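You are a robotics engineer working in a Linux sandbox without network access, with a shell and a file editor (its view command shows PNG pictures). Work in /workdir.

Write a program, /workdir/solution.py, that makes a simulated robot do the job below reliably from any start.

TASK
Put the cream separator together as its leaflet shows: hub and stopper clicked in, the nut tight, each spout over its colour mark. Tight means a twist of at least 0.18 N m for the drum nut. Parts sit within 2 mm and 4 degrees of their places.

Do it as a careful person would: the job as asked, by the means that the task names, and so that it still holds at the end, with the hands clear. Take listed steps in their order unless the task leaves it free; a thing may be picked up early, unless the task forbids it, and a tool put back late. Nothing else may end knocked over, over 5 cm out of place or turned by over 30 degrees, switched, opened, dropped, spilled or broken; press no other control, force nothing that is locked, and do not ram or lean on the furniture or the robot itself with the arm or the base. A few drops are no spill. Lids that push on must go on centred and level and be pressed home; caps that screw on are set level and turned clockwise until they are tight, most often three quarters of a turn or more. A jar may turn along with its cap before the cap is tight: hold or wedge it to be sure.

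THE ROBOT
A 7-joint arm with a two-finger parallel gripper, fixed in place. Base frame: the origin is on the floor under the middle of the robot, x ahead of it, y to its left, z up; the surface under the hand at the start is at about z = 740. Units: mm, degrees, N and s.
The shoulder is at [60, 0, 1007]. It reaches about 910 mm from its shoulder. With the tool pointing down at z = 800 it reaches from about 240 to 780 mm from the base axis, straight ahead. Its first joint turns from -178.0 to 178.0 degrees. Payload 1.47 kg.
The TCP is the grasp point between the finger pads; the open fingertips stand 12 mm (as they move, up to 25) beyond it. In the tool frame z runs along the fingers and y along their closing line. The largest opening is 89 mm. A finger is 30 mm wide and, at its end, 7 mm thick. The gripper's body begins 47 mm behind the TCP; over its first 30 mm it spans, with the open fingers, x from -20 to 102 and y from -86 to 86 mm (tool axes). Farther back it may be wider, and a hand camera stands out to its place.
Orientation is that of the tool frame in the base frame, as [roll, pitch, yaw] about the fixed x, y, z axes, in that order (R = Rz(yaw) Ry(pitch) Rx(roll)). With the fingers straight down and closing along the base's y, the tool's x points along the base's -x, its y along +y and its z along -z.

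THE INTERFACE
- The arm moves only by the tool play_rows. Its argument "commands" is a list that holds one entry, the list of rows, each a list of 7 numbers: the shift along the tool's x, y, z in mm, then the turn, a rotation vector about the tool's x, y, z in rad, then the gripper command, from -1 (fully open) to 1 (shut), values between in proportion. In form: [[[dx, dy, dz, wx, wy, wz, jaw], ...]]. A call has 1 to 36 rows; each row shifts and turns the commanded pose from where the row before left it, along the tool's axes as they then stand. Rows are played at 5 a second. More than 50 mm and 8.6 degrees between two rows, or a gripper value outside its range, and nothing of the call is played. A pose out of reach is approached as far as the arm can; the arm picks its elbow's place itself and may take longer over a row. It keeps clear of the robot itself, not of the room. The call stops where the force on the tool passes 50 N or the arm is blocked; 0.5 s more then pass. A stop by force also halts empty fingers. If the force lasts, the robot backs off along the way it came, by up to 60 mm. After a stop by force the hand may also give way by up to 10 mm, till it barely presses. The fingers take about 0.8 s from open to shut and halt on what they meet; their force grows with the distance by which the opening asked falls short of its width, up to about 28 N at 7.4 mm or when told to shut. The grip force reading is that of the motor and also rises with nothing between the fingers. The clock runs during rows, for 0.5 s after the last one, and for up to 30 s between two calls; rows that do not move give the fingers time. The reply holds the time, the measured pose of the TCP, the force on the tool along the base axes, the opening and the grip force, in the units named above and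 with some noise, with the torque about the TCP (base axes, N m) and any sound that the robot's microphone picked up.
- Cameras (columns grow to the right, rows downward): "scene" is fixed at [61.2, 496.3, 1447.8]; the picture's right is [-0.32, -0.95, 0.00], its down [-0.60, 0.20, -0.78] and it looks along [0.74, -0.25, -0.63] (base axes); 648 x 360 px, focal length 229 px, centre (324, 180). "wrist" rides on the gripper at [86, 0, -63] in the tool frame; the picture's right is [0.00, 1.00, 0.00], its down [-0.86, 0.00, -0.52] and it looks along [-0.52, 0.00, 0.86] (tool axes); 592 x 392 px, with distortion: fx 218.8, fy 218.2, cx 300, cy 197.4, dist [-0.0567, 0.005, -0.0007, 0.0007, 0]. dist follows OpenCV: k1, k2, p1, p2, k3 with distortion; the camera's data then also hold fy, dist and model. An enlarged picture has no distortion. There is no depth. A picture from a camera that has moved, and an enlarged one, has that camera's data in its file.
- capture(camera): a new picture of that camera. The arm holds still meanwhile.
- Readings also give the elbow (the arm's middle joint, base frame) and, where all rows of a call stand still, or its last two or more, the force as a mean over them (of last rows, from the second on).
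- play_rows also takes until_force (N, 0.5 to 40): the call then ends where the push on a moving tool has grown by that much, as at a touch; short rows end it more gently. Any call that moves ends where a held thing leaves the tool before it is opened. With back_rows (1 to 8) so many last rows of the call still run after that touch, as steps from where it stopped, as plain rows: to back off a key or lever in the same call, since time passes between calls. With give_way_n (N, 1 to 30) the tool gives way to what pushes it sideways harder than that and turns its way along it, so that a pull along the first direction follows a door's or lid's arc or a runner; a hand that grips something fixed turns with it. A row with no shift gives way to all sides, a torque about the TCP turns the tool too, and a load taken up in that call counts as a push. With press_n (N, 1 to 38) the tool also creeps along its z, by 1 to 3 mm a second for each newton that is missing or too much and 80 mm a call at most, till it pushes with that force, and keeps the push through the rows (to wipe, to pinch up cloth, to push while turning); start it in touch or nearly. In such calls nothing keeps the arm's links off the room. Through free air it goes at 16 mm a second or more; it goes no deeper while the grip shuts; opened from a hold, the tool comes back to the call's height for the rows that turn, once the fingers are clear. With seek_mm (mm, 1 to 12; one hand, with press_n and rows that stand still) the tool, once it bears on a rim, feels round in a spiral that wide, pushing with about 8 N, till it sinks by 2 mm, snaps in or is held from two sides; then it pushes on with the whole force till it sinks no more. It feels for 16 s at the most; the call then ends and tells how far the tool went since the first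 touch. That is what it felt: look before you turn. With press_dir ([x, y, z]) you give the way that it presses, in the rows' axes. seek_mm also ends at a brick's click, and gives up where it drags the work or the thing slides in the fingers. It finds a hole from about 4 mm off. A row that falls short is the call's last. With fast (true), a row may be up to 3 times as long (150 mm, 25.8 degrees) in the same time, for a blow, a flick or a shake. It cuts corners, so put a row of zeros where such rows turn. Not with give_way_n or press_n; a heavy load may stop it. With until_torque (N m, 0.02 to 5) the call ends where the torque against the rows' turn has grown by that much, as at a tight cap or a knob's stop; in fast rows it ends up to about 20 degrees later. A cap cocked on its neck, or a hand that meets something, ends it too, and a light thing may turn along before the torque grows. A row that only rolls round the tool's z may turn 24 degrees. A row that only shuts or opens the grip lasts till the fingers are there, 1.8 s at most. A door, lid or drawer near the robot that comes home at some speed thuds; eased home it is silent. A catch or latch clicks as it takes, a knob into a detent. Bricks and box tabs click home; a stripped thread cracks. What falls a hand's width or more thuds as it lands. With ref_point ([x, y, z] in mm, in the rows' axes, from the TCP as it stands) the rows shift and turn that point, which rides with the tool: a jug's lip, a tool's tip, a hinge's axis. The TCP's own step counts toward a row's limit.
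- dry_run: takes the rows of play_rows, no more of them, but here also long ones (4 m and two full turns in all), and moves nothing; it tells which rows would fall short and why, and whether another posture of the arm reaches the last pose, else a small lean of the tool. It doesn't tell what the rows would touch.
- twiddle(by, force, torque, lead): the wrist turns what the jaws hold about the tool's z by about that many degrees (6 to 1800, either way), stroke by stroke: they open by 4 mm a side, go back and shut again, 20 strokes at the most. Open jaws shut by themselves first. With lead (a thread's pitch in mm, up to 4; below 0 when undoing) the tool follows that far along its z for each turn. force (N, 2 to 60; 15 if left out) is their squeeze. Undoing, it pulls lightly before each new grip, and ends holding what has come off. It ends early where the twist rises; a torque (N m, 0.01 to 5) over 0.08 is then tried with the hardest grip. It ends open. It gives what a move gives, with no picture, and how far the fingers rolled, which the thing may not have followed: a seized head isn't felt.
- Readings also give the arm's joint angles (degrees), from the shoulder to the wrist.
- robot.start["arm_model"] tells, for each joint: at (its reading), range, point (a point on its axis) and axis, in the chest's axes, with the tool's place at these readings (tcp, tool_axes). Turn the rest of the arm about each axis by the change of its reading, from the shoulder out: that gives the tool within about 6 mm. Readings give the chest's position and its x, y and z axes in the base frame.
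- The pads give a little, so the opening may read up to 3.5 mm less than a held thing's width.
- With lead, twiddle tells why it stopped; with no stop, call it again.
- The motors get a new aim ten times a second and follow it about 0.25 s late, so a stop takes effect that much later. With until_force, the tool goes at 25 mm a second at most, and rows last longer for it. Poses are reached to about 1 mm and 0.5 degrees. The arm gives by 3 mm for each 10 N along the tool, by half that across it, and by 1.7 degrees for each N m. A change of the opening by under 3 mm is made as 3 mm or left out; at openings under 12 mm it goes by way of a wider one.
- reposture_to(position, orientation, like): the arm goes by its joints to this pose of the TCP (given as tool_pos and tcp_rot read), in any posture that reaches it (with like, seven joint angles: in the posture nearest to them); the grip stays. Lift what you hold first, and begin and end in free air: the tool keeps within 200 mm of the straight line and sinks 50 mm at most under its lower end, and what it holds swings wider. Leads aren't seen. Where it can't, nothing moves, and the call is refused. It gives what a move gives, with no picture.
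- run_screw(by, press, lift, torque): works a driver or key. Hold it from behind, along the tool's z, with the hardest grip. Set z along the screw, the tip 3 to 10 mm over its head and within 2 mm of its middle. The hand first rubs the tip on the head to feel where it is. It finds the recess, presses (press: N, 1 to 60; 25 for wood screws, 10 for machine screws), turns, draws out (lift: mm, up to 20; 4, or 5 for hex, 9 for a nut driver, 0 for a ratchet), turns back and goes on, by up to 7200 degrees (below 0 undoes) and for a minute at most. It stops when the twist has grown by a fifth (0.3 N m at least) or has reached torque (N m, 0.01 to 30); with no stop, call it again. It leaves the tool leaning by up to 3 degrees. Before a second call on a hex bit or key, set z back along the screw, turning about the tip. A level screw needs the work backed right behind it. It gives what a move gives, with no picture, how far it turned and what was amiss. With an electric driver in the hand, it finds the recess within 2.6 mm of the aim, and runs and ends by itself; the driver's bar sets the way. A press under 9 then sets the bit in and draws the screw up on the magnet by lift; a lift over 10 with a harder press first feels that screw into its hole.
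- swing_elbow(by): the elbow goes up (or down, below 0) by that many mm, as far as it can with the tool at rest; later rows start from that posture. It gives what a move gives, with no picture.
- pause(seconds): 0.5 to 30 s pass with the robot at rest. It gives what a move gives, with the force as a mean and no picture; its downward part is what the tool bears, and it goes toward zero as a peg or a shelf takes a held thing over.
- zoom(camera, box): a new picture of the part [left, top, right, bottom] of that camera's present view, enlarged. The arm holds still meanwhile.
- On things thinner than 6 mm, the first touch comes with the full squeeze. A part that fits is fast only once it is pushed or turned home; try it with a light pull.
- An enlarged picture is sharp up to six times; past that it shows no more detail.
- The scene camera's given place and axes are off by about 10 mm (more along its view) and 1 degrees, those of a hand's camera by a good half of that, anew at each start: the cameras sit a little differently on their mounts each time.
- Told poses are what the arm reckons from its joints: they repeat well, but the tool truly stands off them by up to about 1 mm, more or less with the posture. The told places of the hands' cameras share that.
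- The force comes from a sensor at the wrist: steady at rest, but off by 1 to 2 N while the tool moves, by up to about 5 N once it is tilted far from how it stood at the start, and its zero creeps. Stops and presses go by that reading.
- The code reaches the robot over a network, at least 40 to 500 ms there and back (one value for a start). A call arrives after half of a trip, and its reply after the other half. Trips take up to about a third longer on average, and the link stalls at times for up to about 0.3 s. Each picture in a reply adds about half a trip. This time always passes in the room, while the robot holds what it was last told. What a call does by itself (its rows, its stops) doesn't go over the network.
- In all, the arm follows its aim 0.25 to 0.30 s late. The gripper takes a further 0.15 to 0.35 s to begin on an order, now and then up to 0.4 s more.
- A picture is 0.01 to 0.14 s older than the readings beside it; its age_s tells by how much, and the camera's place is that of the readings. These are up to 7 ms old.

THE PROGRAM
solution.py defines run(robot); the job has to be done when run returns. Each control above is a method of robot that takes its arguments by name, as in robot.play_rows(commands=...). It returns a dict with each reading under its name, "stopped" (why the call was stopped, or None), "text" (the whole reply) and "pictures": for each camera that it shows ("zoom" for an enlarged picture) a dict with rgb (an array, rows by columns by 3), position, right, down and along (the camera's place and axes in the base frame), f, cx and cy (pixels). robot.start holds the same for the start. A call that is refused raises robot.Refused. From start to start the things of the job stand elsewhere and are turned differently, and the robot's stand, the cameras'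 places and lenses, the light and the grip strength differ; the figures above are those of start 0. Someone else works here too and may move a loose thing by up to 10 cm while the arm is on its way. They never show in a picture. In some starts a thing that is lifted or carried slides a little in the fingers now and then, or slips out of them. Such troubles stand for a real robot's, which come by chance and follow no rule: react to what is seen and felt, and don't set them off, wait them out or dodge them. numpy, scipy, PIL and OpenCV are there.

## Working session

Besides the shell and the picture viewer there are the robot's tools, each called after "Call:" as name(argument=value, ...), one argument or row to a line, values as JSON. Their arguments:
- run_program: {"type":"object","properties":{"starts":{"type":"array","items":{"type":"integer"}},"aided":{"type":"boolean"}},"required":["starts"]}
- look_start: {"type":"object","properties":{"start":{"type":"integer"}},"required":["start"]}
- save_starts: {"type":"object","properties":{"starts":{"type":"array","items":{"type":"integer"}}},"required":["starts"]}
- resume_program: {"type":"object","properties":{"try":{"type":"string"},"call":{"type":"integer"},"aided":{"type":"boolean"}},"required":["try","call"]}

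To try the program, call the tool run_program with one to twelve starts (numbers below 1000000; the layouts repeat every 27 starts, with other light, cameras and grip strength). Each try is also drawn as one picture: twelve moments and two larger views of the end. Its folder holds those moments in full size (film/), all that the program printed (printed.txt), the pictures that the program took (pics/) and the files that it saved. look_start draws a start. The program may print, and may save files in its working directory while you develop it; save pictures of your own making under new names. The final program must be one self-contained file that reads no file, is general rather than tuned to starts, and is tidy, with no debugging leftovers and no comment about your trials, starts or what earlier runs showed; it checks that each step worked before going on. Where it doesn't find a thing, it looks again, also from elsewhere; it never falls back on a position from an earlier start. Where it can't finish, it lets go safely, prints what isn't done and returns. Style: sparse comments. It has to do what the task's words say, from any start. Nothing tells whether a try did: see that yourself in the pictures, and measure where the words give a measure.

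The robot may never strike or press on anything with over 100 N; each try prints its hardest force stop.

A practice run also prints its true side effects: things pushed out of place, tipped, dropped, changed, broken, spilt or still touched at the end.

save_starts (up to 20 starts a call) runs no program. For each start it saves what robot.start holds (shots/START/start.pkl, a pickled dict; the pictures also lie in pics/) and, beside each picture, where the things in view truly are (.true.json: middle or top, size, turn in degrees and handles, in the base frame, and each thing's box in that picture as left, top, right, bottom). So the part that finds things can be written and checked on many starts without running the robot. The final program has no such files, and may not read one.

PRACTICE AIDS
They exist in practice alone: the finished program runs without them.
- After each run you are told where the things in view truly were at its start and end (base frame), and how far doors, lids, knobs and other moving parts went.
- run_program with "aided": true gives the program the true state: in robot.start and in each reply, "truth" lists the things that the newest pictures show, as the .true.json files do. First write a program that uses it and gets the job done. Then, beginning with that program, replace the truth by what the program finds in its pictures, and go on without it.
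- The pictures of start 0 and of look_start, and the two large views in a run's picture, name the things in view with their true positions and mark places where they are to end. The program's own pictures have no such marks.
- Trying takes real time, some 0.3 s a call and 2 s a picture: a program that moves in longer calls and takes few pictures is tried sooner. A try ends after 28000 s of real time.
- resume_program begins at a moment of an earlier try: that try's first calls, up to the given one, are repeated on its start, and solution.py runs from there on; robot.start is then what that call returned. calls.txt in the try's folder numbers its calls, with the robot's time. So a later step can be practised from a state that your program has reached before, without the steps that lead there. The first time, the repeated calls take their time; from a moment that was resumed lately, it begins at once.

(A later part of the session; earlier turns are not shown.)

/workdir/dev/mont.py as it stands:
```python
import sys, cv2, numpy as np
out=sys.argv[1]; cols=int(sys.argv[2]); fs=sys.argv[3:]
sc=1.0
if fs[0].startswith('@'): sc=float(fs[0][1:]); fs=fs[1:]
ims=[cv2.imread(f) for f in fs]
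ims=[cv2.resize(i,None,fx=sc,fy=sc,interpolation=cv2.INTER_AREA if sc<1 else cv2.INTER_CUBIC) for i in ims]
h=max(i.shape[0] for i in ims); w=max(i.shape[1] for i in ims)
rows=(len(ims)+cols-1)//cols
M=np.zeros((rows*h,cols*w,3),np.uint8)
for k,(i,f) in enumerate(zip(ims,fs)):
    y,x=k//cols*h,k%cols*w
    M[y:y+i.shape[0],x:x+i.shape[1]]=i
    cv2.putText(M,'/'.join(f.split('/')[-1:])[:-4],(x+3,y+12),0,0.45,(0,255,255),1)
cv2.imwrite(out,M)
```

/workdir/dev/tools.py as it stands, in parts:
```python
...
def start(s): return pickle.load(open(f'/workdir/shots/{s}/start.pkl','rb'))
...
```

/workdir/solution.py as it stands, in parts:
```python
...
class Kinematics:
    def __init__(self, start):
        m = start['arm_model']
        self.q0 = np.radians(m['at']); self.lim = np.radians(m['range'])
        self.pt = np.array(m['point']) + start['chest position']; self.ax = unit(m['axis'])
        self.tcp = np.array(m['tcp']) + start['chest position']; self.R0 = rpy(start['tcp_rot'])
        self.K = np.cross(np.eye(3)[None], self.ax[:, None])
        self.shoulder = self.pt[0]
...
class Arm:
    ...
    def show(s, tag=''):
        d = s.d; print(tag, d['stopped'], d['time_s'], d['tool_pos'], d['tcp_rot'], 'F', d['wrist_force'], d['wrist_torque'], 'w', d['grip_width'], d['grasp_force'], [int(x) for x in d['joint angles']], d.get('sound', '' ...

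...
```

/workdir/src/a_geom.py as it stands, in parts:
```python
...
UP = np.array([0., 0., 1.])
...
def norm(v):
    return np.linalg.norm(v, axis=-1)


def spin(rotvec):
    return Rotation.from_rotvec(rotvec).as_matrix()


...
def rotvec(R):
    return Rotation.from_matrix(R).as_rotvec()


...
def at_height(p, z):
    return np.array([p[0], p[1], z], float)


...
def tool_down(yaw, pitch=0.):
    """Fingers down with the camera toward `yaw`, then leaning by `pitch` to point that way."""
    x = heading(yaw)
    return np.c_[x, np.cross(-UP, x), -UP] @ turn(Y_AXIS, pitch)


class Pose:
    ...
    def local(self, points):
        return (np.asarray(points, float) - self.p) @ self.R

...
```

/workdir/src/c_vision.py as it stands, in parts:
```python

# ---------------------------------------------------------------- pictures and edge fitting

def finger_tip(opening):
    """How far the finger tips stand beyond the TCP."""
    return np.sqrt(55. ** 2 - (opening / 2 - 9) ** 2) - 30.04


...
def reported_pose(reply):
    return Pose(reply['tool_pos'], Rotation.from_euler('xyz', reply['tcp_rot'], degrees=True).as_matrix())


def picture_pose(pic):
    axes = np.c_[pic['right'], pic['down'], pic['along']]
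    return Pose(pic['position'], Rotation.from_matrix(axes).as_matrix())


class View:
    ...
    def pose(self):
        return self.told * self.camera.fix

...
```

View /tmp/m.png

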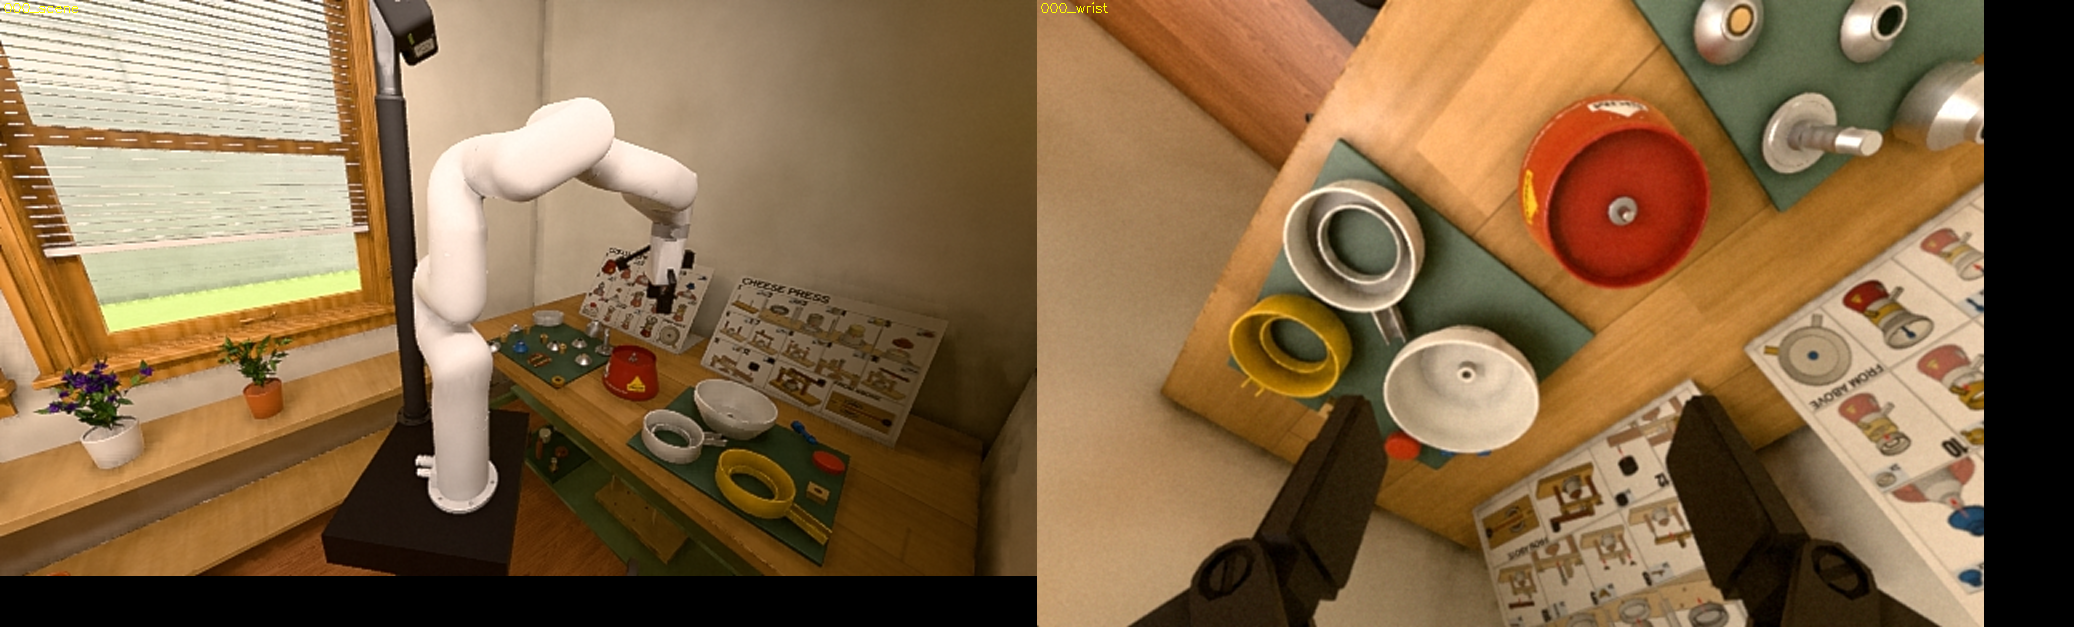

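```bash
cd /workdir && cat > dev/exp.py <<'E'

import pickle
def jw(w): return float(np.clip(1-2*w/88.8,-1,1))
class X:
    """experiment arm"""
    def __init__(s, robot):
        s.r=robot; s.take(robot.start); s.jaw=-1. if s.w>85 else (1. if robot.start['grasp_force']>10 else jw(s.w))
    def take(s,d):
        s.d=d
        if 'tool_pos' in d: s.pose=reported_pose(d); s.w=d['grip_width']
        return d
    def rows(s,goal,step=45.,ang=8.):
        rv=rotvec(s.pose.R.T@goal.R); n=int(max(1,np.ceil(norm(goal.p-s.pose.p)/step),np.ceil(np.degrees(norm(rv))/ang)))
        R=s.pose.R; out=[]
        for i in range(n):
            out.append([*(R.T@(goal.p-s.pose.p)/n),*(rv/n),s.jaw]); R=R@spin(rv/n)
        return [[float(x) for x in r] for r in out]
    def play(s,rows,**kw):
        for i in range(0,len(rows),36):
            d=s.take(s.r.play_rows(commands=[[[float(x) for x in r] for r in rows[i:i+36]]],**kw))
            if d['stopped']: break
        return d
    def go(s,p,R=None,w=None,step=45.,**kw):
        if w is not None: s.jaw=jw(w)
        return s.play(s.rows(Pose(p,s.pose.R if R is None else R),step),**kw)
    def dz(s,dz,step=45.,**kw): return s.go(s.pose.p+UP*dz,step=step,**kw)
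    def still(s,n,**kw): return s.play([[0,0,0,0,0,0,s.jaw]]*n,**kw)
    def grip(s,w):
        s.jaw=jw(w); return s.still(1)
    def show(s,tag=''):
        d=s.d; extra=[l for l in d['text'].split('\n') if l.split(':')[0] not in ('time_s','tool_pos','tcp_rot','wrist_force','wrist_torque','grip_width','grasp_force','joint angles','elbow','chest position','chest axes','truth')]
        print(tag,d['time_s'],d['tool_pos'],d['tcp_rot'],'F',d['wrist_force'],d['wrist_torque'],'w',d['grip_width'],d['grasp_force'],extra)
    def truth(s,name,cam='scene'):
        t=[t for t in s.r.capture(camera=cam)['truth'] if t['name']==name]
        if not t: t=[t for t in s.r.capture(camera='wrist')['truth'] if t['name']==name]
        return t
    def tr(s,name):
        t=s.truth(name); print('   ',name,[(x['centre'],x['tilt'],x['yaw']) for x in t]); return t
    def snap(s,name,box=None,cam='wrist'):
        pic=s.r.zoom(camera=cam,box=box or [0,0,592,392])['pictures']['zoom']
        cv2.imwrite(name+'.png',pic['rgb'][...,::-1]); pickle.dump(dict(pic,tp=s.pose.p,tR=s.pose.R,width=s.w),open(name+'.pkl','wb'))
    def side(s,name,P,k=6):
        pic=s.r.start['pictures']['scene'] if not hasattr(s,'sc') else s.sc
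        q=picture_pose(pic).local(P); u,v=q[:2]/q[2]*pic['f']+[pic['cx'],pic['cy']]; h,w=pic['rgb'].shape[:2]
        s.snap(name,[int(u-w/k/2),int(v-h/k/2),int(u+w/k/2),int(v+h/k/2)],'scene')
E
cat > mkexp.sh <<'E'
#!/bin/bash
cat src/a_geom.py src/b_shapes.py src/c_vision.py dev/exp.py "$1" > solution.py
E
chmod +x mkexp.sh
cat > /tmp/e.py <<'E'
def run(robot):
    a=X(robot)
    H=np.array(a.tr('separator housing')[0]['centre'])*[1,1,0]
    R=tool_down(0)
    a.go(H+[0,0,960],R,w=0); a.show('over')
    t=finger_tip(0)
    for nm,d,z in (('pin',[0,0,0],840),('rim',[0,56,0],836),('floor',[0,33,0],818),('collar',[0,13,0],825),('table',[-110,0,0],740)):
        a.go(H+d+[0,0,860+t]); a.go(H+d+[0,0,z+t+14],step=20); a.dz(-24,step=1,until_force=3); a.show(nm); print('   tip z',a.pose.p[2]-t)
        a.go(H+d+[0,0,860+t])
    a.go(H+[0,0,960],w=40)
    c=np.array(a.tr('drum hub')[0]['centre'])
    a.go(at_height(c,960)); a.go(at_height(c,870)); a.go(at_height(c,822),step=10,until_force=5); a.grip(0); a.show('grip')
    a.go(at_height(c,960)); a.tr('drum hub')
    H=np.array(a.tr('separator housing')[0]['centre'])*[1,1,0]
    a.go(H+[0,0,960]); a.tr('drum hub'); a.go(H+[0,0,840+72+12],step=20); a.snap('hub_hover'); a.tr('drum hub')
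    a.dz(-34,step=1,until_force=3); a.show('touch'); a.tr('drum hub')
    for f in (6,10,15,20,25,30,35):
        a.still(8,press_n=f); a.show('press %d'%f)
    a.tr('drum hub')
    a.dz(3,step=1); a.show('up3');  a.dz(3,step=1); a.show('up3'); a.dz(3,step=1); a.show('up3'); a.tr('drum hub')
    a.grip(40); a.dz(60); a.tr('drum hub'); a.tr('separator housing')
E
./mkexp.sh /tmp/e.py
```

```text
(no output)
```

Call:
run_program(
  starts=[20],
  aided=true,
)

```text
start 20: the program ran to its end; ended at 85 s after 54 calls; force stops 0; side effects: none; picture: runs/014_start20/film.png
truly, at the start (base frame, mm): separator housing middle [435.0, -27.0, 790.0], turned -88.0 degrees; rubber gasket middle [330.0, 200.0, 760.0], turned -91.0 degrees; cone disc middle [432.0, 370.0, 767.0], turned -90.0 degrees; cone disc middle [370.0, 290.0, 759.0], turned 76.0 degrees; cone disc middle [431.0, 198.0, 767.0], turned -90.0 degrees; cone disc middle [430.0, 112.0, 767.0], turned -90.0 degrees; cone disc middle [357.0, 150.0, 759.0], turned 134.0 degrees; long necked disc middle [264.0, 266.0, 758.0], turned -140.0 degrees; drum hood middle [541.0, 211.0, 777.0], turned -90.0 degrees; skim milk spout middle [351.0, -225.0, 771.0], turned 48.0 degrees; cream spout middle [324.0, -386.0, 771.0], turned -10.0 degrees; float chamber middle [601.0, 356.0, 765.0], turned 69.0 degrees; hollow float middle [473.0, -483.0, 754.0], turned 1.0 degrees; milk bowl middle [601.0, -207.0, 781.0], turned -90.0 degrees; drum hub middle [540.0, 116.0, 790.0], turned -90.0 degrees; drum nut middle [280.0, 64.0, 751.0], turned -168.0 degrees
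truly, at the end (base frame, mm): separator housing middle [435.0, -27.0, 790.0], turned -88.0 degrees; rubber gasket middle [330.0, 200.0, 760.0], turned -91.0 degrees; cone disc middle [432.0, 370.0, 767.0], turned -90.0 degrees; cone disc middle [370.0, 290.0, 759.0], turned 76.0 degrees; cone disc middle [431.0, 198.0, 767.0], turned -90.0 degrees; cone disc middle [430.0, 112.0, 767.0], turned -90.0 degrees; cone disc middle [357.0, 150.0, 759.0], turned 134.0 degrees; long necked disc middle [264.0, 266.0, 758.0], turned -140.0 degrees; drum hood middle [541.0, 211.0, 777.0], turned -90.0 degrees; skim milk spout middle [351.0, -225.0, 771.0], turned 48.0 degrees; cream spout middle [324.0, -386.0, 771.0], turned -10.0 degrees; float chamber middle [601.0, 356.0, 765.0], turned 69.0 degrees; milk bowl middle [601.0, -207.0, 781.0], turned -90.0 degrees; drum hub middle [548.0, 116.0, 790.0], turned -86.0 degrees; drum nut middle [280.0, 64.0, 751.0], turned -168.0 degrees; milk stopper middle [484.0, -252.0, 760.0], turned 97.0 degrees
]
    separator housing [([435.0, -27.0, 790.0], 0, -88.0)]
    drum hub [([548.0, 116.0, 790.0], 0, -86.0)]
    drum hub [([548.0, 116.0, 790.0], 0, -86.0)]
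touch 61.9 [436.2, -27.3, 890.6] [179.8, 0.0, -0.1] F [0.1, -0.1, 0.0] [0.02, 0.02, 0.0] w 0.0 22.3 ["joints allow a turn about the tool's z of: [180.0, -180.0]"]
    drum hub [([548.0, 116.0, 790.0], 0, -86.0)]
press 6 64.3 [436.1, -27.2, 871.0] [179.8, 0.0, -0.1] F [0.0, 0.0, 0.0] [0.0, -0.01, 0.0] w 0.0 22.7 ['mean force: [0.25, -0.17, 0.14]', "joints allow a turn about the tool's z of: [180.0, -170.0]"]
press 10 66.5 [436.1, -27.1, 864.5] [179.8, 0.0, -0.1] F [-4.1, 0.2, 9.6] [0.02, 0.09, -0.01] w 0.0 21.9 ['mean force: [-3.59, 0.11, 8.43]', "joints allow a turn about the tool's z of: [180.0, -170.0]"]
press 15 68.8 [436.1, -27.1, 864.4] [179.8, 0.0, -0.1] F [-7.2, 0.2, 16.0] [0.04, 0.2, 0.02] w 0.0 22.2 ['mean force: [-6.71, 0.27, 14.84]', "joints allow a turn about the tool's z of: [180.0, -170.0]"]
press 20 71.0 [436.1, -27.1, 864.4] [179.8, 0.0, -0.1] F [-8.3, 0.4, 18.1] [0.03, 0.21, 0.01] w 0.0 22.2 ['mean force: [-9.03, 0.41, 19.54]', "joints allow a turn about the tool's z of: [180.0, -170.0]"]
press 25 73.3 [436.1, -27.1, 864.4] [179.8, 0.0, -0.1] F [-11.6, 0.6, 24.7] [0.03, 0.31, 0.0] w 0.0 22.6 ['mean force: [-11.56, 0.61, 24.57]', "joints allow a turn about the tool's z of: [180.0, -170.0]"]
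press 30 75.5 [436.1, -27.1, 864.4] [179.7, 0.0, -0.1] F [-14.9, 0.8, 31.3] [0.02, 0.39, -0.02] w 0.0 21.7 ['mean force: [-14.22, 0.81, 29.91]', "joints allow a turn about the tool's z of: [180.0, -170.0]"]
press 35 77.8 [436.1, -27.1, 864.4] [179.7, 0.0, -0.1] F [-17.1, 1.1, 35.7] [0.0, 0.44, -0.02] w 0.0 21.6 ['mean force: [-16.52, 0.98, 34.61]', "joints allow a turn about the tool's z of: [180.0, -170.0]"]
    drum hub [([548.0, 116.0, 790.0], 0, -86.0)]
up3 79.2 [436.4, -26.8, 864.5] [179.7, -0.1, -0.1] F [-12.6, 2.1, 29.3] [-0.01, 0.35, -0.04] w 0.0 21.9 ["joints allow a turn about the tool's z of: [180.0, -170.0]"]
up3 80.5 [436.4, -26.9, 864.5] [179.7, -0.1, -0.1] F [-9.4, 1.9, 22.8] [-0.01, 0.26, -0.06] w 0.0 22.4 ["joints allow a turn about the tool's z of: [180.0, -170.0]"]
up3 81.7 [436.4, -26.9, 864.5] [179.7, -0.1, -0.1] F [-6.1, 1.6, 16.2] [0.01, 0.18, -0.04] w 0.0 22.0 ["joints allow a turn about the tool's z of: [180.0, -170.0]"]
    drum hub [([548.0, 116.0, 790.0], 0, -86.0)]
    drum hub [([548.0, 116.0, 790.0], 0, -86.0)]
    separator housing [([435.0, -27.0, 790.0], 0, -88.0)]
```

```bash
cd /workdir && head -22 runs/014_start20/printed.txt
```

```text
    separator housing [([435.0, -27.0, 790.0], 0, -88.0)]
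over 5.4 [435.0, -26.7, 958.7] [179.7, 0.0, 0.1] F [-0.1, -0.1, 0.4] [0.02, -0.02, 0.0] w 0.0 19.9 ["joints allow a turn about the tool's z of: [190.0, -180.0]"]
pin 11.3 [435.3, -27.6, 864.7] [179.8, 0.0, -0.1] F [-0.2, -0.2, 0.7] [0.04, 0.01, 0.0] w 0.0 20.3 ["joints allow a turn about the tool's z of: [180.0, -170.0]", "stopped in row 16: the force on the tool changed by as much as was asked; the commanded pose now lies on the row's line, as far along as the tool got"]
   tip z 840.4813601349979
rim 18.1 [435.6, 28.8, 860.7] [179.8, 0.0, -0.1] F [-0.2, 0.0, 0.6] [0.0, -0.01, 0.0] w 0.0 19.6 ["joints allow a turn about the tool's z of: [170.0, -180.0]", "stopped in row 17: the force on the tool changed by as much as was asked; the commanded pose now lies on the row's line, as far along as the tool got"]
   tip z 836.4813601349979
floor 24.5 [436.0, 6.5, 842.7] [179.8, 0.0, -0.1] F [-0.1, -0.1, 0.4] [0.02, -0.03, -0.01] w 0.0 20.4 ["joints allow a turn about the tool's z of: [170.0, -180.0]", "stopped in row 15: the force on the tool changed by as much as was asked; the commanded pose now lies on the row's line, as far along as the tool got"]
   tip z 818.4813601349979
collar 29.8 [435.3, -13.9, 856.6] [179.8, 0.0, -0.1] F [-0.3, -0.1, 0.5] [0.01, -0.03, 0.0] w 0.0 19.7 ["joints allow a turn about the tool's z of: [180.0, -170.0]", "stopped in row 9: the force on the tool changed by as much as was asked; the commanded pose now lies on the row's line, as far along as the tool got"]
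   tip z 832.3813601349979
table 38.5 [324.3, -27.0, 764.7] [179.8, 0.0, -0.1] F [0.2, -0.1, 0.4] [0.01, 0.0, 0.0] w 0.0 20.1 ["joints allow a turn about the tool's z of: [200.0, -210.0]", "stopped in row 17: the force on the tool changed by as much as was asked; the commanded pose now lies on the row's line, as far along as the tool got"]
   tip z 740.4813601349979
    drum hub [([540.0, 116.0, 790.0], 0, -90.0)]
grip 49.6 [540.2, 116.9, 821.6] [179.8, 0.0, -0.1] F [-0.1, -0.1, 0.0] [0.03, -0.01, 0.0] w 18.0 27.9 ['mean force: [-0.14, -0.1, 0.09]', "joints allow a turn about the tool's z of: [170.0, -230.0]"]
    drum hub [([548.0, 116.0, 790.0], 0, -86.0)]
    separator housing [([435.0, -27.0, 790.0], 0, -88.0)]
    drum hub [([548.0, 116.0, 790.0], 0, -86.0)]
    drum hub [([548.0, 116.0, 790.0], 0, -86.0)]
touch 61.9 [436.2, -27.3, 890.6] [179.8, 0.0, -0.1] F [0.1, -0.1, 0.0] [0.02, 0.02, 0.0] w 0.0 22.3 ["joints allow a turn about the tool's z of: [180.0, -180.0]"]
    drum hub [([548.0, 116.0, 790.0], 0, -86.0)]
press 6 64.3 [436.1, -27.2, 871.0] [179.8, 0.0, -0.1] F [0.0, 0.0, 0.0] [0.0, -0.01, 0.0] w 0.0 22.7 ['mean force: [0.25, -0.17, 0.14]', "joints allow a turn about the tool's z of: [180.0, -170.0]"]
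press 10 66.5 [436.1, -27.1, 864.5] [179.8, 0.0, -0.1] F [-4.1, 0.2, 9.6] [0.02, 0.09, -0.01] w 0.0 21.9 ['mean force: [-3.59, 0.11, 8.43]', "joints allow a turn about the tool's z of: [180.0, -170.0]"]
```

View /workdir/runs/014_start20/film.png

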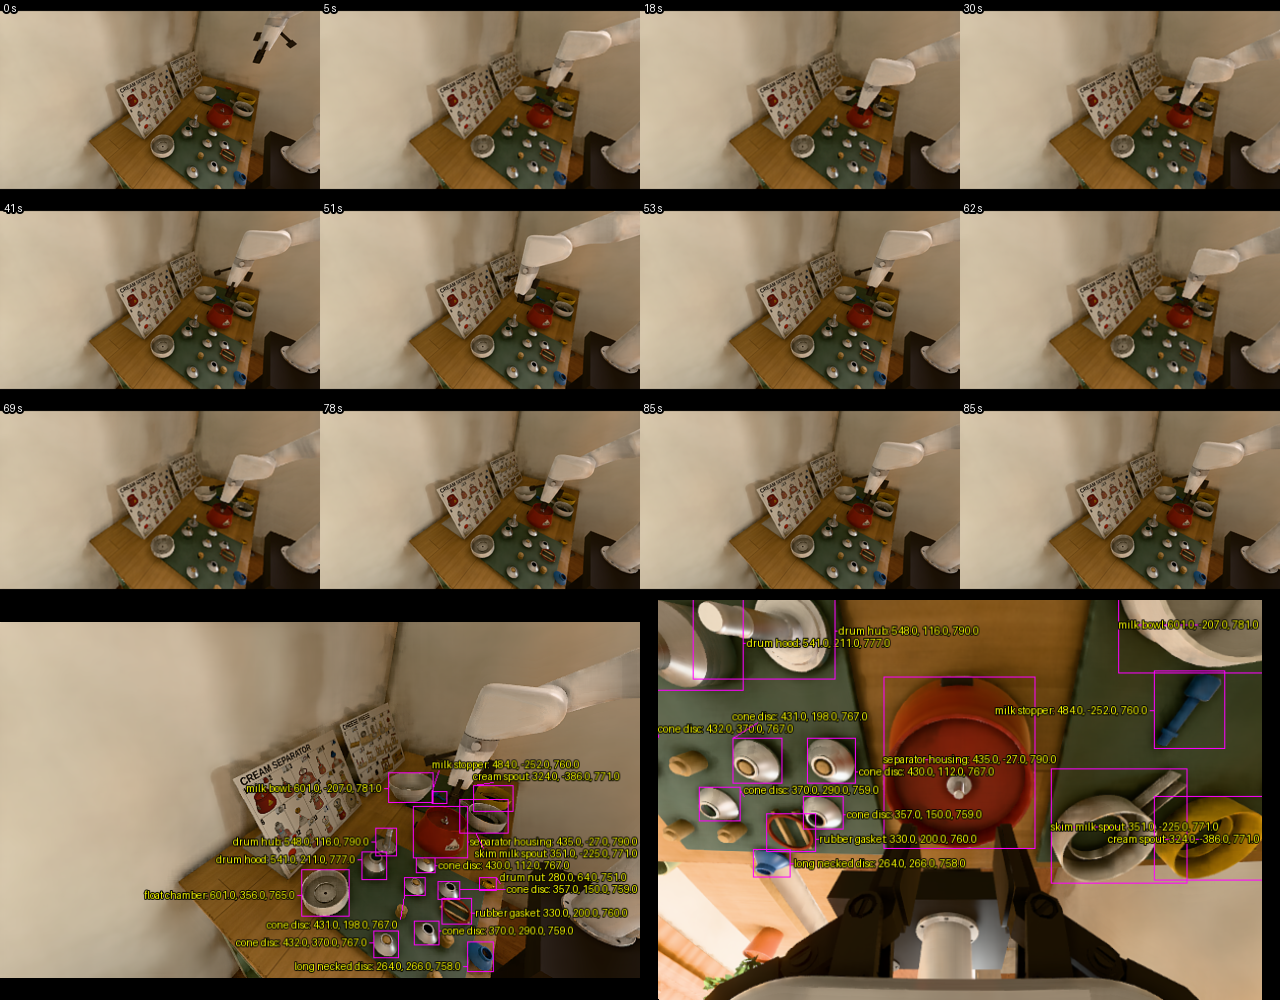

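```bash
cd /workdir && sed -n 18,34p runs/014_start20/calls.txt | cut -c1-260
```

```text
18 30.6 s play_rows
19 32.7 s play_rows
20 34.5 s play_rows
21 38.5 s play_rows
22 39.9 s play_rows
23 41.1 s play_rows
24 41.2 s capture
25 43.6 s play_rows
26 45.6 s play_rows
27 48.2 s play_rows
28 49.6 s play_rows
29 51.0 s play_rows
30 51.1 s capture
31 51.3 s capture
32 52.8 s play_rows
33 52.9 s capture
34 54.0 s play_rows
```

```bash
cd /workdir && cat > /tmp/e.py <<'E'
def run(robot):
    a=X(robot); a.show('resume')
    for i in range(3):
        a.go(at_height(a.pose.p,960)); a.show('lift')
        if a.w>5: break
        a.grip(40)
        c=np.array(a.tr('drum hub')[0]['centre'])
        a.go(at_height(c,870)); a.go(at_height(c,822),step=10,until_force=5); a.grip(0); a.show('grip')
    a.tr('drum hub')
    H=np.array(a.tr('separator housing')[0]['centre'])*[1,1,0]
    a.go(H+[0,0,960]); a.show('over'); a.tr('drum hub'); a.go(H+[0,0,840+72+12],step=20); a.snap('hub_hover'); a.tr('drum hub')
    a.dz(-34,step=1,until_force=3); a.show('touch'); a.tr('drum hub')
    for f in (6,10,15,20,25,30,35):
        a.still(8,press_n=f); a.show('press %d'%f)
        if 'click' in a.d['text']: break
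    a.tr('drum hub')
    a.dz(3,step=1); a.show('up3');  a.dz(3,step=1); a.show('up3'); a.dz(3,step=1); a.show('up3'); a.tr('drum hub')
    a.grip(40); a.dz(60); a.tr('drum hub'); a.tr('separator housing')
E
./mkexp.sh /tmp/e.py; sed -i "s/'chest axes','truth')\]/'chest axes','truth',\"joints allow a turn about the tool's z of\")]/" dev/exp.py;  ./mkexp.sh /tmp/e.py
```

```text
(no output)
```

Call:
resume_program(
  try="runs/014_start20",
  call=28,
  aided=true,
)

```text
start 20: the program ran to its end; ended at 90 s after 32 calls; force stops 0; side effects: none; picture: runs/015_start20/film.png
truly, at the start (base frame, mm): separator housing middle [435.0, -27.0, 790.0], turned -88.0 degrees; rubber gasket middle [330.0, 200.0, 760.0], turned -91.0 degrees; cone disc middle [432.0, 370.0, 767.0], turned -90.0 degrees; cone disc middle [370.0, 290.0, 759.0], turned 76.0 degrees; cone disc middle [431.0, 198.0, 767.0], turned -90.0 degrees; cone disc middle [430.0, 112.0, 767.0], turned -90.0 degrees; cone disc middle [357.0, 150.0, 759.0], turned 134.0 degrees; long necked disc middle [264.0, 266.0, 758.0], turned -140.0 degrees; drum hood middle [541.0, 211.0, 777.0], turned -90.0 degrees; skim milk spout middle [351.0, -225.0, 771.0], turned 48.0 degrees; cream spout middle [324.0, -386.0, 771.0], turned -10.0 degrees; float chamber middle [601.0, 356.0, 765.0], turned 69.0 degrees; hollow float middle [473.0, -483.0, 754.0], turned 1.0 degrees; milk bowl middle [601.0, -207.0, 781.0], turned -90.0 degrees; drum hub middle [540.0, 116.0, 790.0], turned -90.0 degrees; drum nut middle [280.0, 64.0, 751.0], turned -168.0 degrees
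truly, at the end (base frame, mm): separator housing middle [435.0, -27.0, 790.0], turned -88.0 degrees; rubber gasket middle [330.0, 200.0, 760.0], turned -91.0 degrees; cone disc middle [432.0, 370.0, 767.0], turned -90.0 degrees; cone disc middle [370.0, 290.0, 759.0], turned 76.0 degrees; cone disc middle [431.0, 198.0, 767.0], turned -90.0 degrees; cone disc middle [430.0, 112.0, 767.0], turned -90.0 degrees; cone disc middle [357.0, 150.0, 759.0], turned 134.0 degrees; long necked disc middle [264.0, 266.0, 758.0], turned -140.0 degrees; drum hood middle [541.0, 211.0, 777.0], turned -90.0 degrees; skim milk spout middle [351.0, -225.0, 771.0], turned 48.0 degrees; cream spout middle [324.0, -386.0, 771.0], turned -10.0 degrees; float chamber middle [601.0, 356.0, 765.0], turned 69.0 degrees; milk bowl middle [601.0, -207.0, 781.0], turned -90.0 degrees; drum hub middle [434.0, -27.0, 864.0], turned -89.0 degrees; drum nut middle [280.0, 64.0, 751.0], turned -168.0 degrees; milk stopper middle [484.0, -252.0, 760.0], turned 97.0 degrees
ed pose is now the measured one']
    drum hub [([545.0, 117.0, 790.0], 0, -90.0)]
grip 57.7 [544.3, 116.8, 821.3] [179.7, -0.1, -0.1] F [-0.1, -0.2, 0.1] [-0.01, -0.01, 0.01] w 18.0 27.7 ['mean force: [0.01, -0.05, 0.03]']
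lift 59.2 [543.5, 116.5, 959.8] [179.8, 0.1, -0.1] F [-0.5, 0.0, -1.7] [-0.01, -0.07, 0.0] w 18.0 27.8 []
    drum hub [([545.0, 117.0, 930.0], 0, -90.0)]
    separator housing [([435.0, -27.0, 790.0], 0, -88.0)]
over 61.0 [435.0, -26.9, 960.1] [179.8, -0.1, -0.1] F [-0.1, -0.4, -1.5] [0.04, -0.03, 0.0] w 18.0 28.0 []
    drum hub [([436.0, -27.0, 929.0], 0, -90.0)]
    drum hub [([436.0, -27.0, 893.0], 0, -90.0)]
touch 66.4 [435.8, -26.5, 910.7] [179.8, -0.1, -0.1] F [-0.1, -0.3, -1.0] [0.03, -0.01, 0.0] w 18.0 28.1 ["stopped in row 16: the force on the tool changed by as much as was asked; the commanded pose now lies on the row's line, as far along as the tool got"]
    drum hub [([436.0, -27.0, 880.0], 1, -90.0)]
press 6 68.8 [436.1, -27.1, 897.6] [179.8, -0.2, -0.1] F [-3.9, -0.1, 6.1] [-0.01, 0.06, 0.01] w 18.0 28.0 ['mean force: [-1.24, -0.32, 1.22]']
press 10 71.1 [436.4, -27.1, 896.5] [179.8, -0.1, -0.1] F [-4.8, 0.0, 8.4] [0.03, 0.12, 0.01] w 18.0 28.5 ['mean force: [-4.57, -0.06, 7.98]']
press 15 73.3 [436.8, -27.3, 896.2] [179.8, -0.2, -0.1] F [-6.5, 0.0, 13.6] [0.05, 0.21, 0.01] w 18.0 28.2 ['mean force: [-6.38, -0.05, 13.18]']
press 20 75.6 [436.8, -27.3, 896.0] [179.8, -0.4, -0.1] F [-7.5, -0.1, 19.3] [0.03, 0.21, 0.02] w 18.0 27.9 ['mean force: [-7.79, -0.44, 18.29]']
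press 25 77.9 [438.8, -27.2, 890.5] [179.8, -0.8, -0.1] F [-6.5, -0.3, 21.7] [0.02, 0.14, 0.01] w 18.0 27.6 ['mean force: [-6.86, -0.15, 20.38]']
press 30 80.1 [439.5, -27.3, 879.8] [179.8, -0.7, -0.1] F [-5.1, -0.2, 21.3] [0.02, 0.2, 0.0] w 18.0 27.5 ['mean force: [-5.94, -0.25, 23.22]', 'heard: snap']
press 35 82.4 [440.8, -27.4, 873.0] [179.8, -0.7, -0.1] F [-9.0, 1.1, 35.3] [0.06, 0.44, -0.02] w 18.0 28.0 ['mean force: [-7.26, 0.65, 30.09]']
    drum hub [([434.0, -27.0, 864.0], 0, -89.0)]
up3 83.8 [440.8, -27.4, 872.9] [179.9, -0.6, -0.1] F [-6.1, 0.8, 29.3] [0.05, 0.32, -0.02] w 18.0 27.8 []
up3 85.0 [440.8, -27.4, 872.9] [179.9, -0.6, -0.1] F [-2.9, 0.6, 22.9] [0.06, 0.23, -0.02] w 18.0 27.1 []
up3 86.3 [440.8, -27.4, 872.9] [179.9, -0.6, -0.1] F [0.4, 0.5, 16.4] [0.03, 0.15, -0.02] w 18.0 28.3 []
    drum hub [([434.0, -27.0, 864.0], 0, -89.0)]
    drum hub [([434.0, -27.0, 864.0], 0, -89.0)]
    separator housing [([435.0, -27.0, 790.0], 0, -88.0)]
```

```bash
cd /workdir && head -4 runs/015_start20/printed.txt
```

```text
resume 49.6 [540.3, 116.7, 821.7] [179.8, 0.0, -0.1] F [-0.1, -0.1, 0.0] [0.03, -0.01, 0.0] w 18.0 27.6 ['mean force: [-0.14, -0.1, 0.09]']
lift 51.0 [539.6, 116.5, 947.3] [179.8, 0.0, -0.1] F [-0.2, 0.2, -0.4] [-0.04, -0.02, 0.0] w 0.0 23.1 ['stopped in row 4: the held thing left the tool; the commanded pose is now the measured one']
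    drum hub [([545.0, 117.0, 790.0], 0, -90.0)]
grip 57.7 [544.3, 116.8, 821.3] [179.7, -0.1, -0.1] F [-0.1, -0.2, 0.1] [-0.01, -0.01, 0.01] w 18.0 27.7 ['mean force: [0.01, -0.05, 0.03]']
```

```bash
cd /workdir && tail -2 runs/015_start20/calls.txt; cat > /tmp/e.py <<'E'
def run(robot):
    a=X(robot); a.sc=robot.capture(camera='scene')['pictures']['scene']
    a.go(at_height(a.pose.p,960),tool_down(0))
    c=np.array(a.tr('rubber gasket')[0]['centre'])
    a.go(at_height(c,960),w=72); a.go(at_height(c,850)); a.snap('g0',[148,98,444,294]); a.go(at_height(c,800)); a.go(at_height(c,756+finger_tip(62)),step=4,until_force=4); a.show('down')
    for w in (64,61,58,55):
        a.grip(w); a.still(3); a.show('grip %d'%w); a.snap('g%d'%w,[100,130,492,390]); a.tr('rubber gasket')
    a.go(at_height(c,850),step=20); a.show('lift'); a.snap('gl',[100,130,492,390]); a.tr('rubber gasket'); a.side('gs',a.pose.p)
    a.go(at_height(c,960)); 
    H=np.array(a.tr('drum hub')[0]['centre'])*[1,1,0]
    a.go(H+[0,0,960]); a.tr('rubber gasket'); a.go(H+[0,0,880],step=20); a.tr('rubber gasket'); a.snap('gh')
    a.dz(-34,step=2,until_force=3); a.show('touch'); a.tr('rubber gasket'); a.dz(1); a.grip(70); a.tr('rubber gasket'); a.go(H+[0,0,960]); a.snap('gend',[148,98,444,294]); a.tr('rubber gasket')
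E
./mkexp.sh /tmp/e.py
```

```text
59 89.5 s capture
60 89.7 s capture
```

Call:
resume_program(
  try="runs/015_start20",
  call=60,
  aided=true,
)

```text
start 20: the program ran to its end; ended at 131 s after 43 calls; force stops 0; side effects: none; picture: runs/016_start20/film.png
truly, at the start (base frame, mm): separator housing middle [435.0, -27.0, 790.0], turned -88.0 degrees; rubber gasket middle [330.0, 200.0, 760.0], turned -91.0 degrees; cone disc middle [432.0, 370.0, 767.0], turned -90.0 degrees; cone disc middle [370.0, 290.0, 759.0], turned 76.0 degrees; cone disc middle [431.0, 198.0, 767.0], turned -90.0 degrees; cone disc middle [430.0, 112.0, 767.0], turned -90.0 degrees; cone disc middle [357.0, 150.0, 759.0], turned 134.0 degrees; long necked disc middle [264.0, 266.0, 758.0], turned -140.0 degrees; drum hood middle [541.0, 211.0, 777.0], turned -90.0 degrees; skim milk spout middle [351.0, -225.0, 771.0], turned 48.0 degrees; cream spout middle [324.0, -386.0, 771.0], turned -10.0 degrees; float chamber middle [601.0, 356.0, 765.0], turned 69.0 degrees; hollow float middle [473.0, -483.0, 754.0], turned 1.0 degrees; milk bowl middle [601.0, -207.0, 781.0], turned -90.0 degrees; drum hub middle [540.0, 116.0, 790.0], turned -90.0 degrees; drum nut middle [280.0, 64.0, 751.0], turned -168.0 degrees
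truly, at the end (base frame, mm): separator housing middle [435.0, -27.0, 790.0], turned -88.0 degrees; rubber gasket middle [330.0, 200.0, 760.0], turned -91.0 degrees; cone disc middle [432.0, 370.0, 767.0], turned -90.0 degrees; cone disc middle [370.0, 290.0, 759.0], turned 76.0 degrees; cone disc middle [431.0, 198.0, 767.0], turned -90.0 degrees; cone disc middle [430.0, 112.0, 767.0], turned -90.0 degrees; cone disc middle [359.0, 149.0, 759.0], turned 133.0 degrees; long necked disc middle [264.0, 266.0, 758.0], turned -140.0 degrees; drum hood middle [541.0, 211.0, 777.0], turned -90.0 degrees; skim milk spout middle [351.0, -225.0, 771.0], turned 48.0 degrees; cream spout middle [324.0, -386.0, 771.0], turned -10.0 degrees; float chamber middle [601.0, 356.0, 765.0], turned 69.0 degrees; milk bowl middle [601.0, -207.0, 781.0], turned -90.0 degrees; drum hub middle [434.0, -27.0, 864.0], turned -90.0 degrees; drum nut middle [280.0, 64.0, 751.0], turned -168.0 degrees; milk stopper middle [484.0, -252.0, 760.0], turned 97.0 degrees
    rubber gasket [([330.0, 200.0, 760.0], 0, -91.0)]
down 102.0 [330.3, 200.3, 780.5] [179.8, -0.2, 0.0] F [-0.1, -0.2, 0.1] [0.02, -0.02, 0.0] w 72.0 0.1 ["stopped in row 6: the force on the tool changed by as much as was asked; the commanded pose now lies on the row's line, as far along as the tool got"]
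grip 64 105.3 [330.3, 200.4, 780.5] [179.8, -0.2, 0.0] F [-0.2, -0.1, 0.2] [0.01, -0.04, 0.0] w 64.0 0.0 ['mean force: [-0.18, -0.16, 0.15]']
    rubber gasket [([330.0, 200.0, 760.0], 0, -91.0)]
grip 61 108.3 [330.3, 200.4, 780.5] [179.8, -0.2, 0.0] F [-0.2, -0.2, 0.2] [0.02, -0.03, 0.0] w 61.6 1.1 ['mean force: [-0.19, -0.16, 0.1]']
    rubber gasket [([330.0, 200.0, 760.0], 0, -91.0)]
grip 58 111.2 [330.3, 200.3, 780.5] [179.8, -0.2, 0.0] F [-0.1, -0.2, 0.1] [0.03, -0.03, 0.0] w 57.2 1.2 ['mean force: [-0.18, -0.18, 0.1]']
    rubber gasket [([330.0, 200.0, 760.0], 0, -91.0)]
grip 55 114.4 [330.3, 200.4, 780.5] [179.8, -0.2, 0.0] F [-0.2, -0.2, 0.0] [0.03, -0.04, 0.0] w 54.4 1.0 ['mean force: [-0.19, -0.21, 0.11]']
    rubber gasket [([330.0, 200.0, 760.0], 0, -91.0)]
lift 116.2 [329.4, 200.0, 850.9] [179.9, -0.2, 0.0] F [0.0, -0.2, 0.1] [0.03, -0.01, -0.01] w 54.0 0.0 []
    rubber gasket [([330.0, 200.0, 760.0], 0, -91.0)]
    drum hub [([434.0, -27.0, 864.0], 0, -90.0)]
    rubber gasket [([330.0, 200.0, 760.0], 0, -91.0)]
    rubber gasket [([330.0, 200.0, 760.0], 0, -91.0)]
touch 126.2 [434.5, -26.7, 857.8] [179.8, -0.2, 0.0] F [-0.2, -0.1, 0.5] [0.01, -0.01, 0.0] w 54.0 0.0 ["stopped in row 13: the force on the tool changed by as much as was asked; the commanded pose now lies on the row's line, as far along as the tool got"]
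    rubber gasket [([330.0, 200.0, 760.0], 0, -91.0)]
    rubber gasket [([330.0, 200.0, 760.0], 0, -91.0)]
    rubber gasket [([330.0, 200.0, 760.0], 0, -91.0)]
```

```bash
cd /workdir/runs/016_start20 && python ../../dev/mont.py /tmp/m.png 3 g0.png g64.png g58.png g55.png gh.png gend.png
```

```text
(no output)
```

View /tmp/m.png

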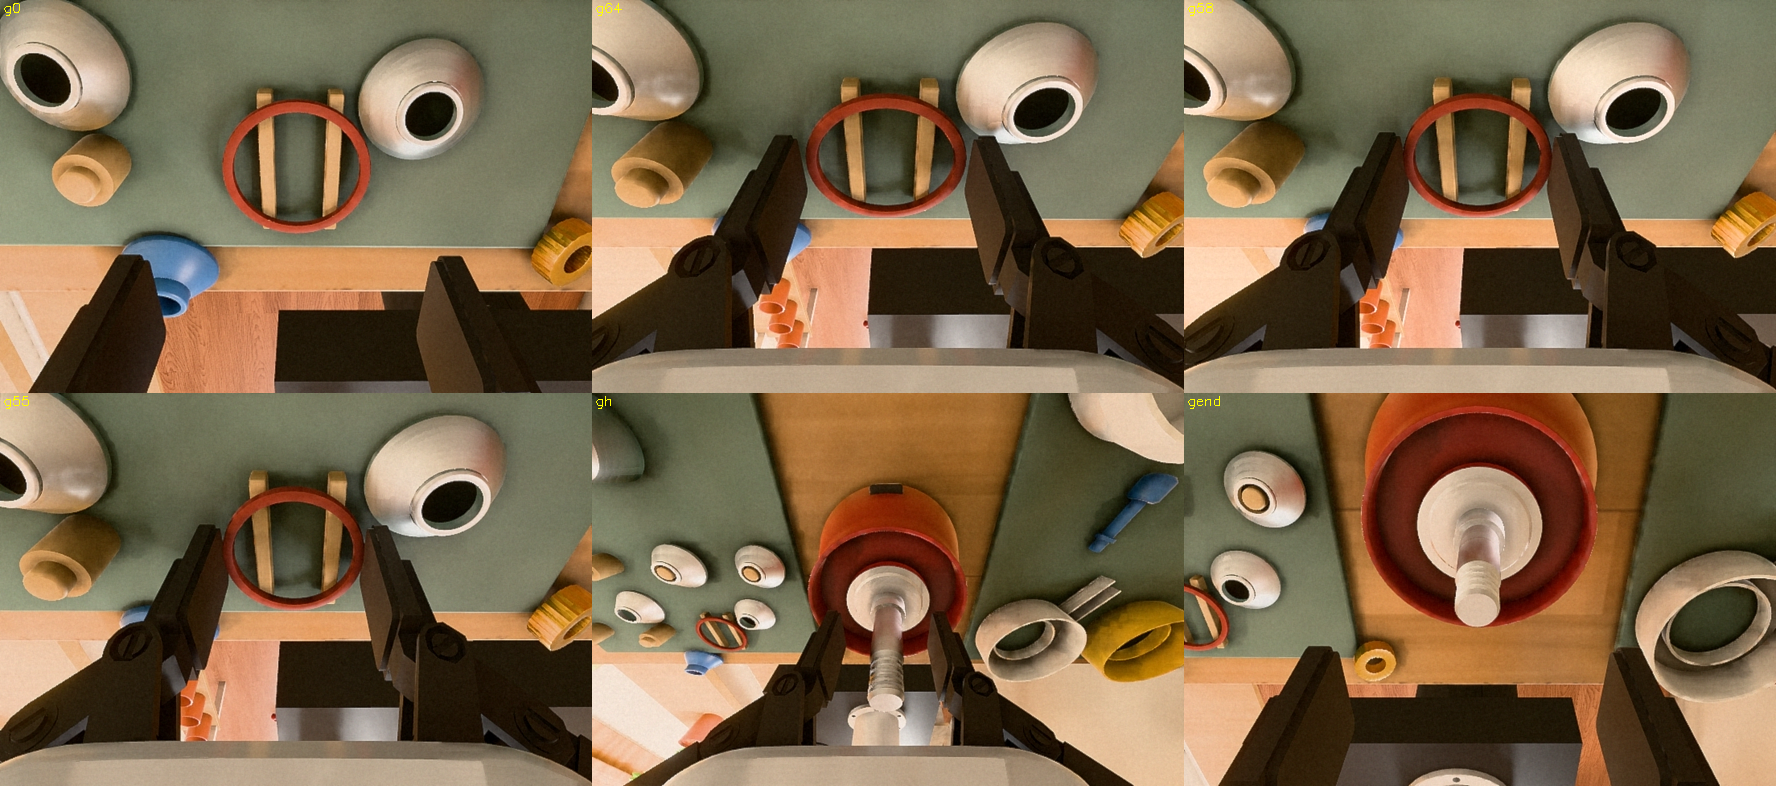

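```bash
cd /workdir && cat > /tmp/e.py <<'E'
def run(robot):
    a=X(robot); a.sc=robot.capture(camera='scene')['pictures']['scene']
    a.go(at_height(a.pose.p,960),tool_down(0))
    off=np.array([0,27,0.])
    c=np.array(a.tr('rubber gasket')[0]['centre'])+off
    a.go(at_height(c,960),w=16); a.go(at_height(c,800)); a.go(at_height(c,756+finger_tip(10)),step=2,until_force=3); a.show('down'); a.dz(.5); a.snap('g0',[100,130,492,390])
    a.grip(0); a.show('grip'); a.snap('g1',[100,130,492,390]); a.tr('rubber gasket')
    a.go(at_height(c,850),step=20); a.show('lift'); a.snap('gl',[100,130,492,390]); a.tr('rubber gasket'); a.side('gs',a.pose.p)
    a.go(at_height(c,960)); 
    H=np.array(a.tr('drum hub')[0]['centre'])*[1,1,0]+off
    a.go(H+[0,0,960]); a.tr('rubber gasket'); a.go(H+[0,0,880],step=20); a.tr('rubber gasket'); a.snap('gh')
    a.dz(-34,step=2,until_force=3); a.show('touch'); a.tr('rubber gasket'); a.dz(1); a.grip(16); a.tr('rubber gasket'); a.go(H+[0,0,960]); a.snap('gend',[148,98,444,294]); a.tr('rubber gasket')
E
./mkexp.sh /tmp/e.py
```

```text
(no output)
```

Call:
resume_program(
  try="runs/015_start20",
  call=60,
  aided=true,
)

```text
start 20: the program ran to its end; ended at 118 s after 30 calls; force stops 0; side effects: none; picture: runs/017_start20/film.png
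truly, at the start (base frame, mm): separator housing middle [435.0, -27.0, 790.0], turned -88.0 degrees; rubber gasket middle [330.0, 200.0, 760.0], turned -91.0 degrees; cone disc middle [432.0, 370.0, 767.0], turned -90.0 degrees; cone disc middle [370.0, 290.0, 759.0], turned 76.0 degrees; cone disc middle [431.0, 198.0, 767.0], turned -90.0 degrees; cone disc middle [430.0, 112.0, 767.0], turned -90.0 degrees; cone disc middle [357.0, 150.0, 759.0], turned 134.0 degrees; long necked disc middle [264.0, 266.0, 758.0], turned -140.0 degrees; drum hood middle [541.0, 211.0, 777.0], turned -90.0 degrees; skim milk spout middle [351.0, -225.0, 771.0], turned 48.0 degrees; cream spout middle [324.0, -386.0, 771.0], turned -10.0 degrees; float chamber middle [601.0, 356.0, 765.0], turned 69.0 degrees; hollow float middle [473.0, -483.0, 754.0], turned 1.0 degrees; milk bowl middle [601.0, -207.0, 781.0], turned -90.0 degrees; drum hub middle [540.0, 116.0, 790.0], turned -90.0 degrees; drum nut middle [280.0, 64.0, 751.0], turned -168.0 degrees
truly, at the end (base frame, mm): separator housing middle [435.0, -27.0, 790.0], turned -88.0 degrees; rubber gasket middle [434.0, -14.0, 836.0], turned -90.0 degrees; cone disc middle [432.0, 370.0, 767.0], turned -90.0 degrees; cone disc middle [370.0, 290.0, 759.0], turned 76.0 degrees; cone disc middle [431.0, 198.0, 767.0], turned -90.0 degrees; cone disc middle [430.0, 112.0, 767.0], turned -90.0 degrees; cone disc middle [357.0, 150.0, 759.0], turned 134.0 degrees; long necked disc middle [264.0, 266.0, 758.0], turned -140.0 degrees; drum hood middle [541.0, 211.0, 777.0], turned -90.0 degrees; skim milk spout middle [351.0, -225.0, 771.0], turned 48.0 degrees; cream spout middle [324.0, -386.0, 771.0], turned -10.0 degrees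; float chamber middle [603.0, 365.0, 764.0], turned 67.0 degrees; milk bowl middle [601.0, -207.0, 781.0], turned -90.0 degrees; drum hub middle [434.0, -27.0, 864.0], turned -90.0 degrees; drum nut middle [280.0, 64.0, 751.0], turned -168.0 degrees; milk stopper middle [484.0, -252.0, 760.0], turned 97.0 degrees
    rubber gasket [([330.0, 200.0, 760.0], 0, -91.0)]
down 101.1 [330.4, 227.0, 783.2] [179.7, -0.1, 0.1] F [-0.1, -0.3, 0.5] [0.0, 0.01, 0.0] w 16.4 0.1 ["stopped in row 10: the force on the tool changed by as much as was asked; the commanded pose now lies on the row's line, as far along as the tool got"]
grip 103.6 [330.3, 227.1, 784.4] [179.7, -0.1, 0.1] F [0.0, -0.1, 0.1] [0.01, -0.01, 0.0] w 8.8 28.1 ['mean force: [0.05, -0.08, 0.09]']
    rubber gasket [([330.0, 201.0, 760.0], 0, -91.0)]
lift 105.4 [329.6, 226.8, 849.5] [179.7, -0.2, 0.1] F [0.0, -0.1, 0.1] [0.01, 0.0, 0.0] w 8.8 27.9 []
    rubber gasket [([330.0, 200.0, 825.0], 0, -91.0)]
    drum hub [([434.0, -27.0, 864.0], 0, -90.0)]
    rubber gasket [([434.0, -25.0, 935.0], 0, -91.0)]
    rubber gasket [([436.0, -26.0, 861.0], 1, -91.0)]
touch 113.1 [435.6, 1.6, 884.9] [179.4, -0.5, 0.1] F [-0.4, 2.5, 1.5] [-0.06, -0.03, -0.01] w 8.8 28.0 ["stopped in row 2: the force on the tool changed by as much as was asked; the commanded pose now lies on the row's line, as far along as the tool got"]
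    rubber gasket [([436.0, -25.0, 861.0], 0, -91.0)]
    rubber gasket [([435.0, -14.0, 836.0], 31, -90.0)]
    rubber gasket [([434.0, -14.0, 836.0], 31, -90.0)]
```

```bash
cd /workdir/runs/017_start20 && python ../../dev/mont.py /tmp/m.png 3 g0.png g1.png gl.png gs.png gh.png gend.png; tail -1 calls.txt
```

```text
90 117.7 s capture
```

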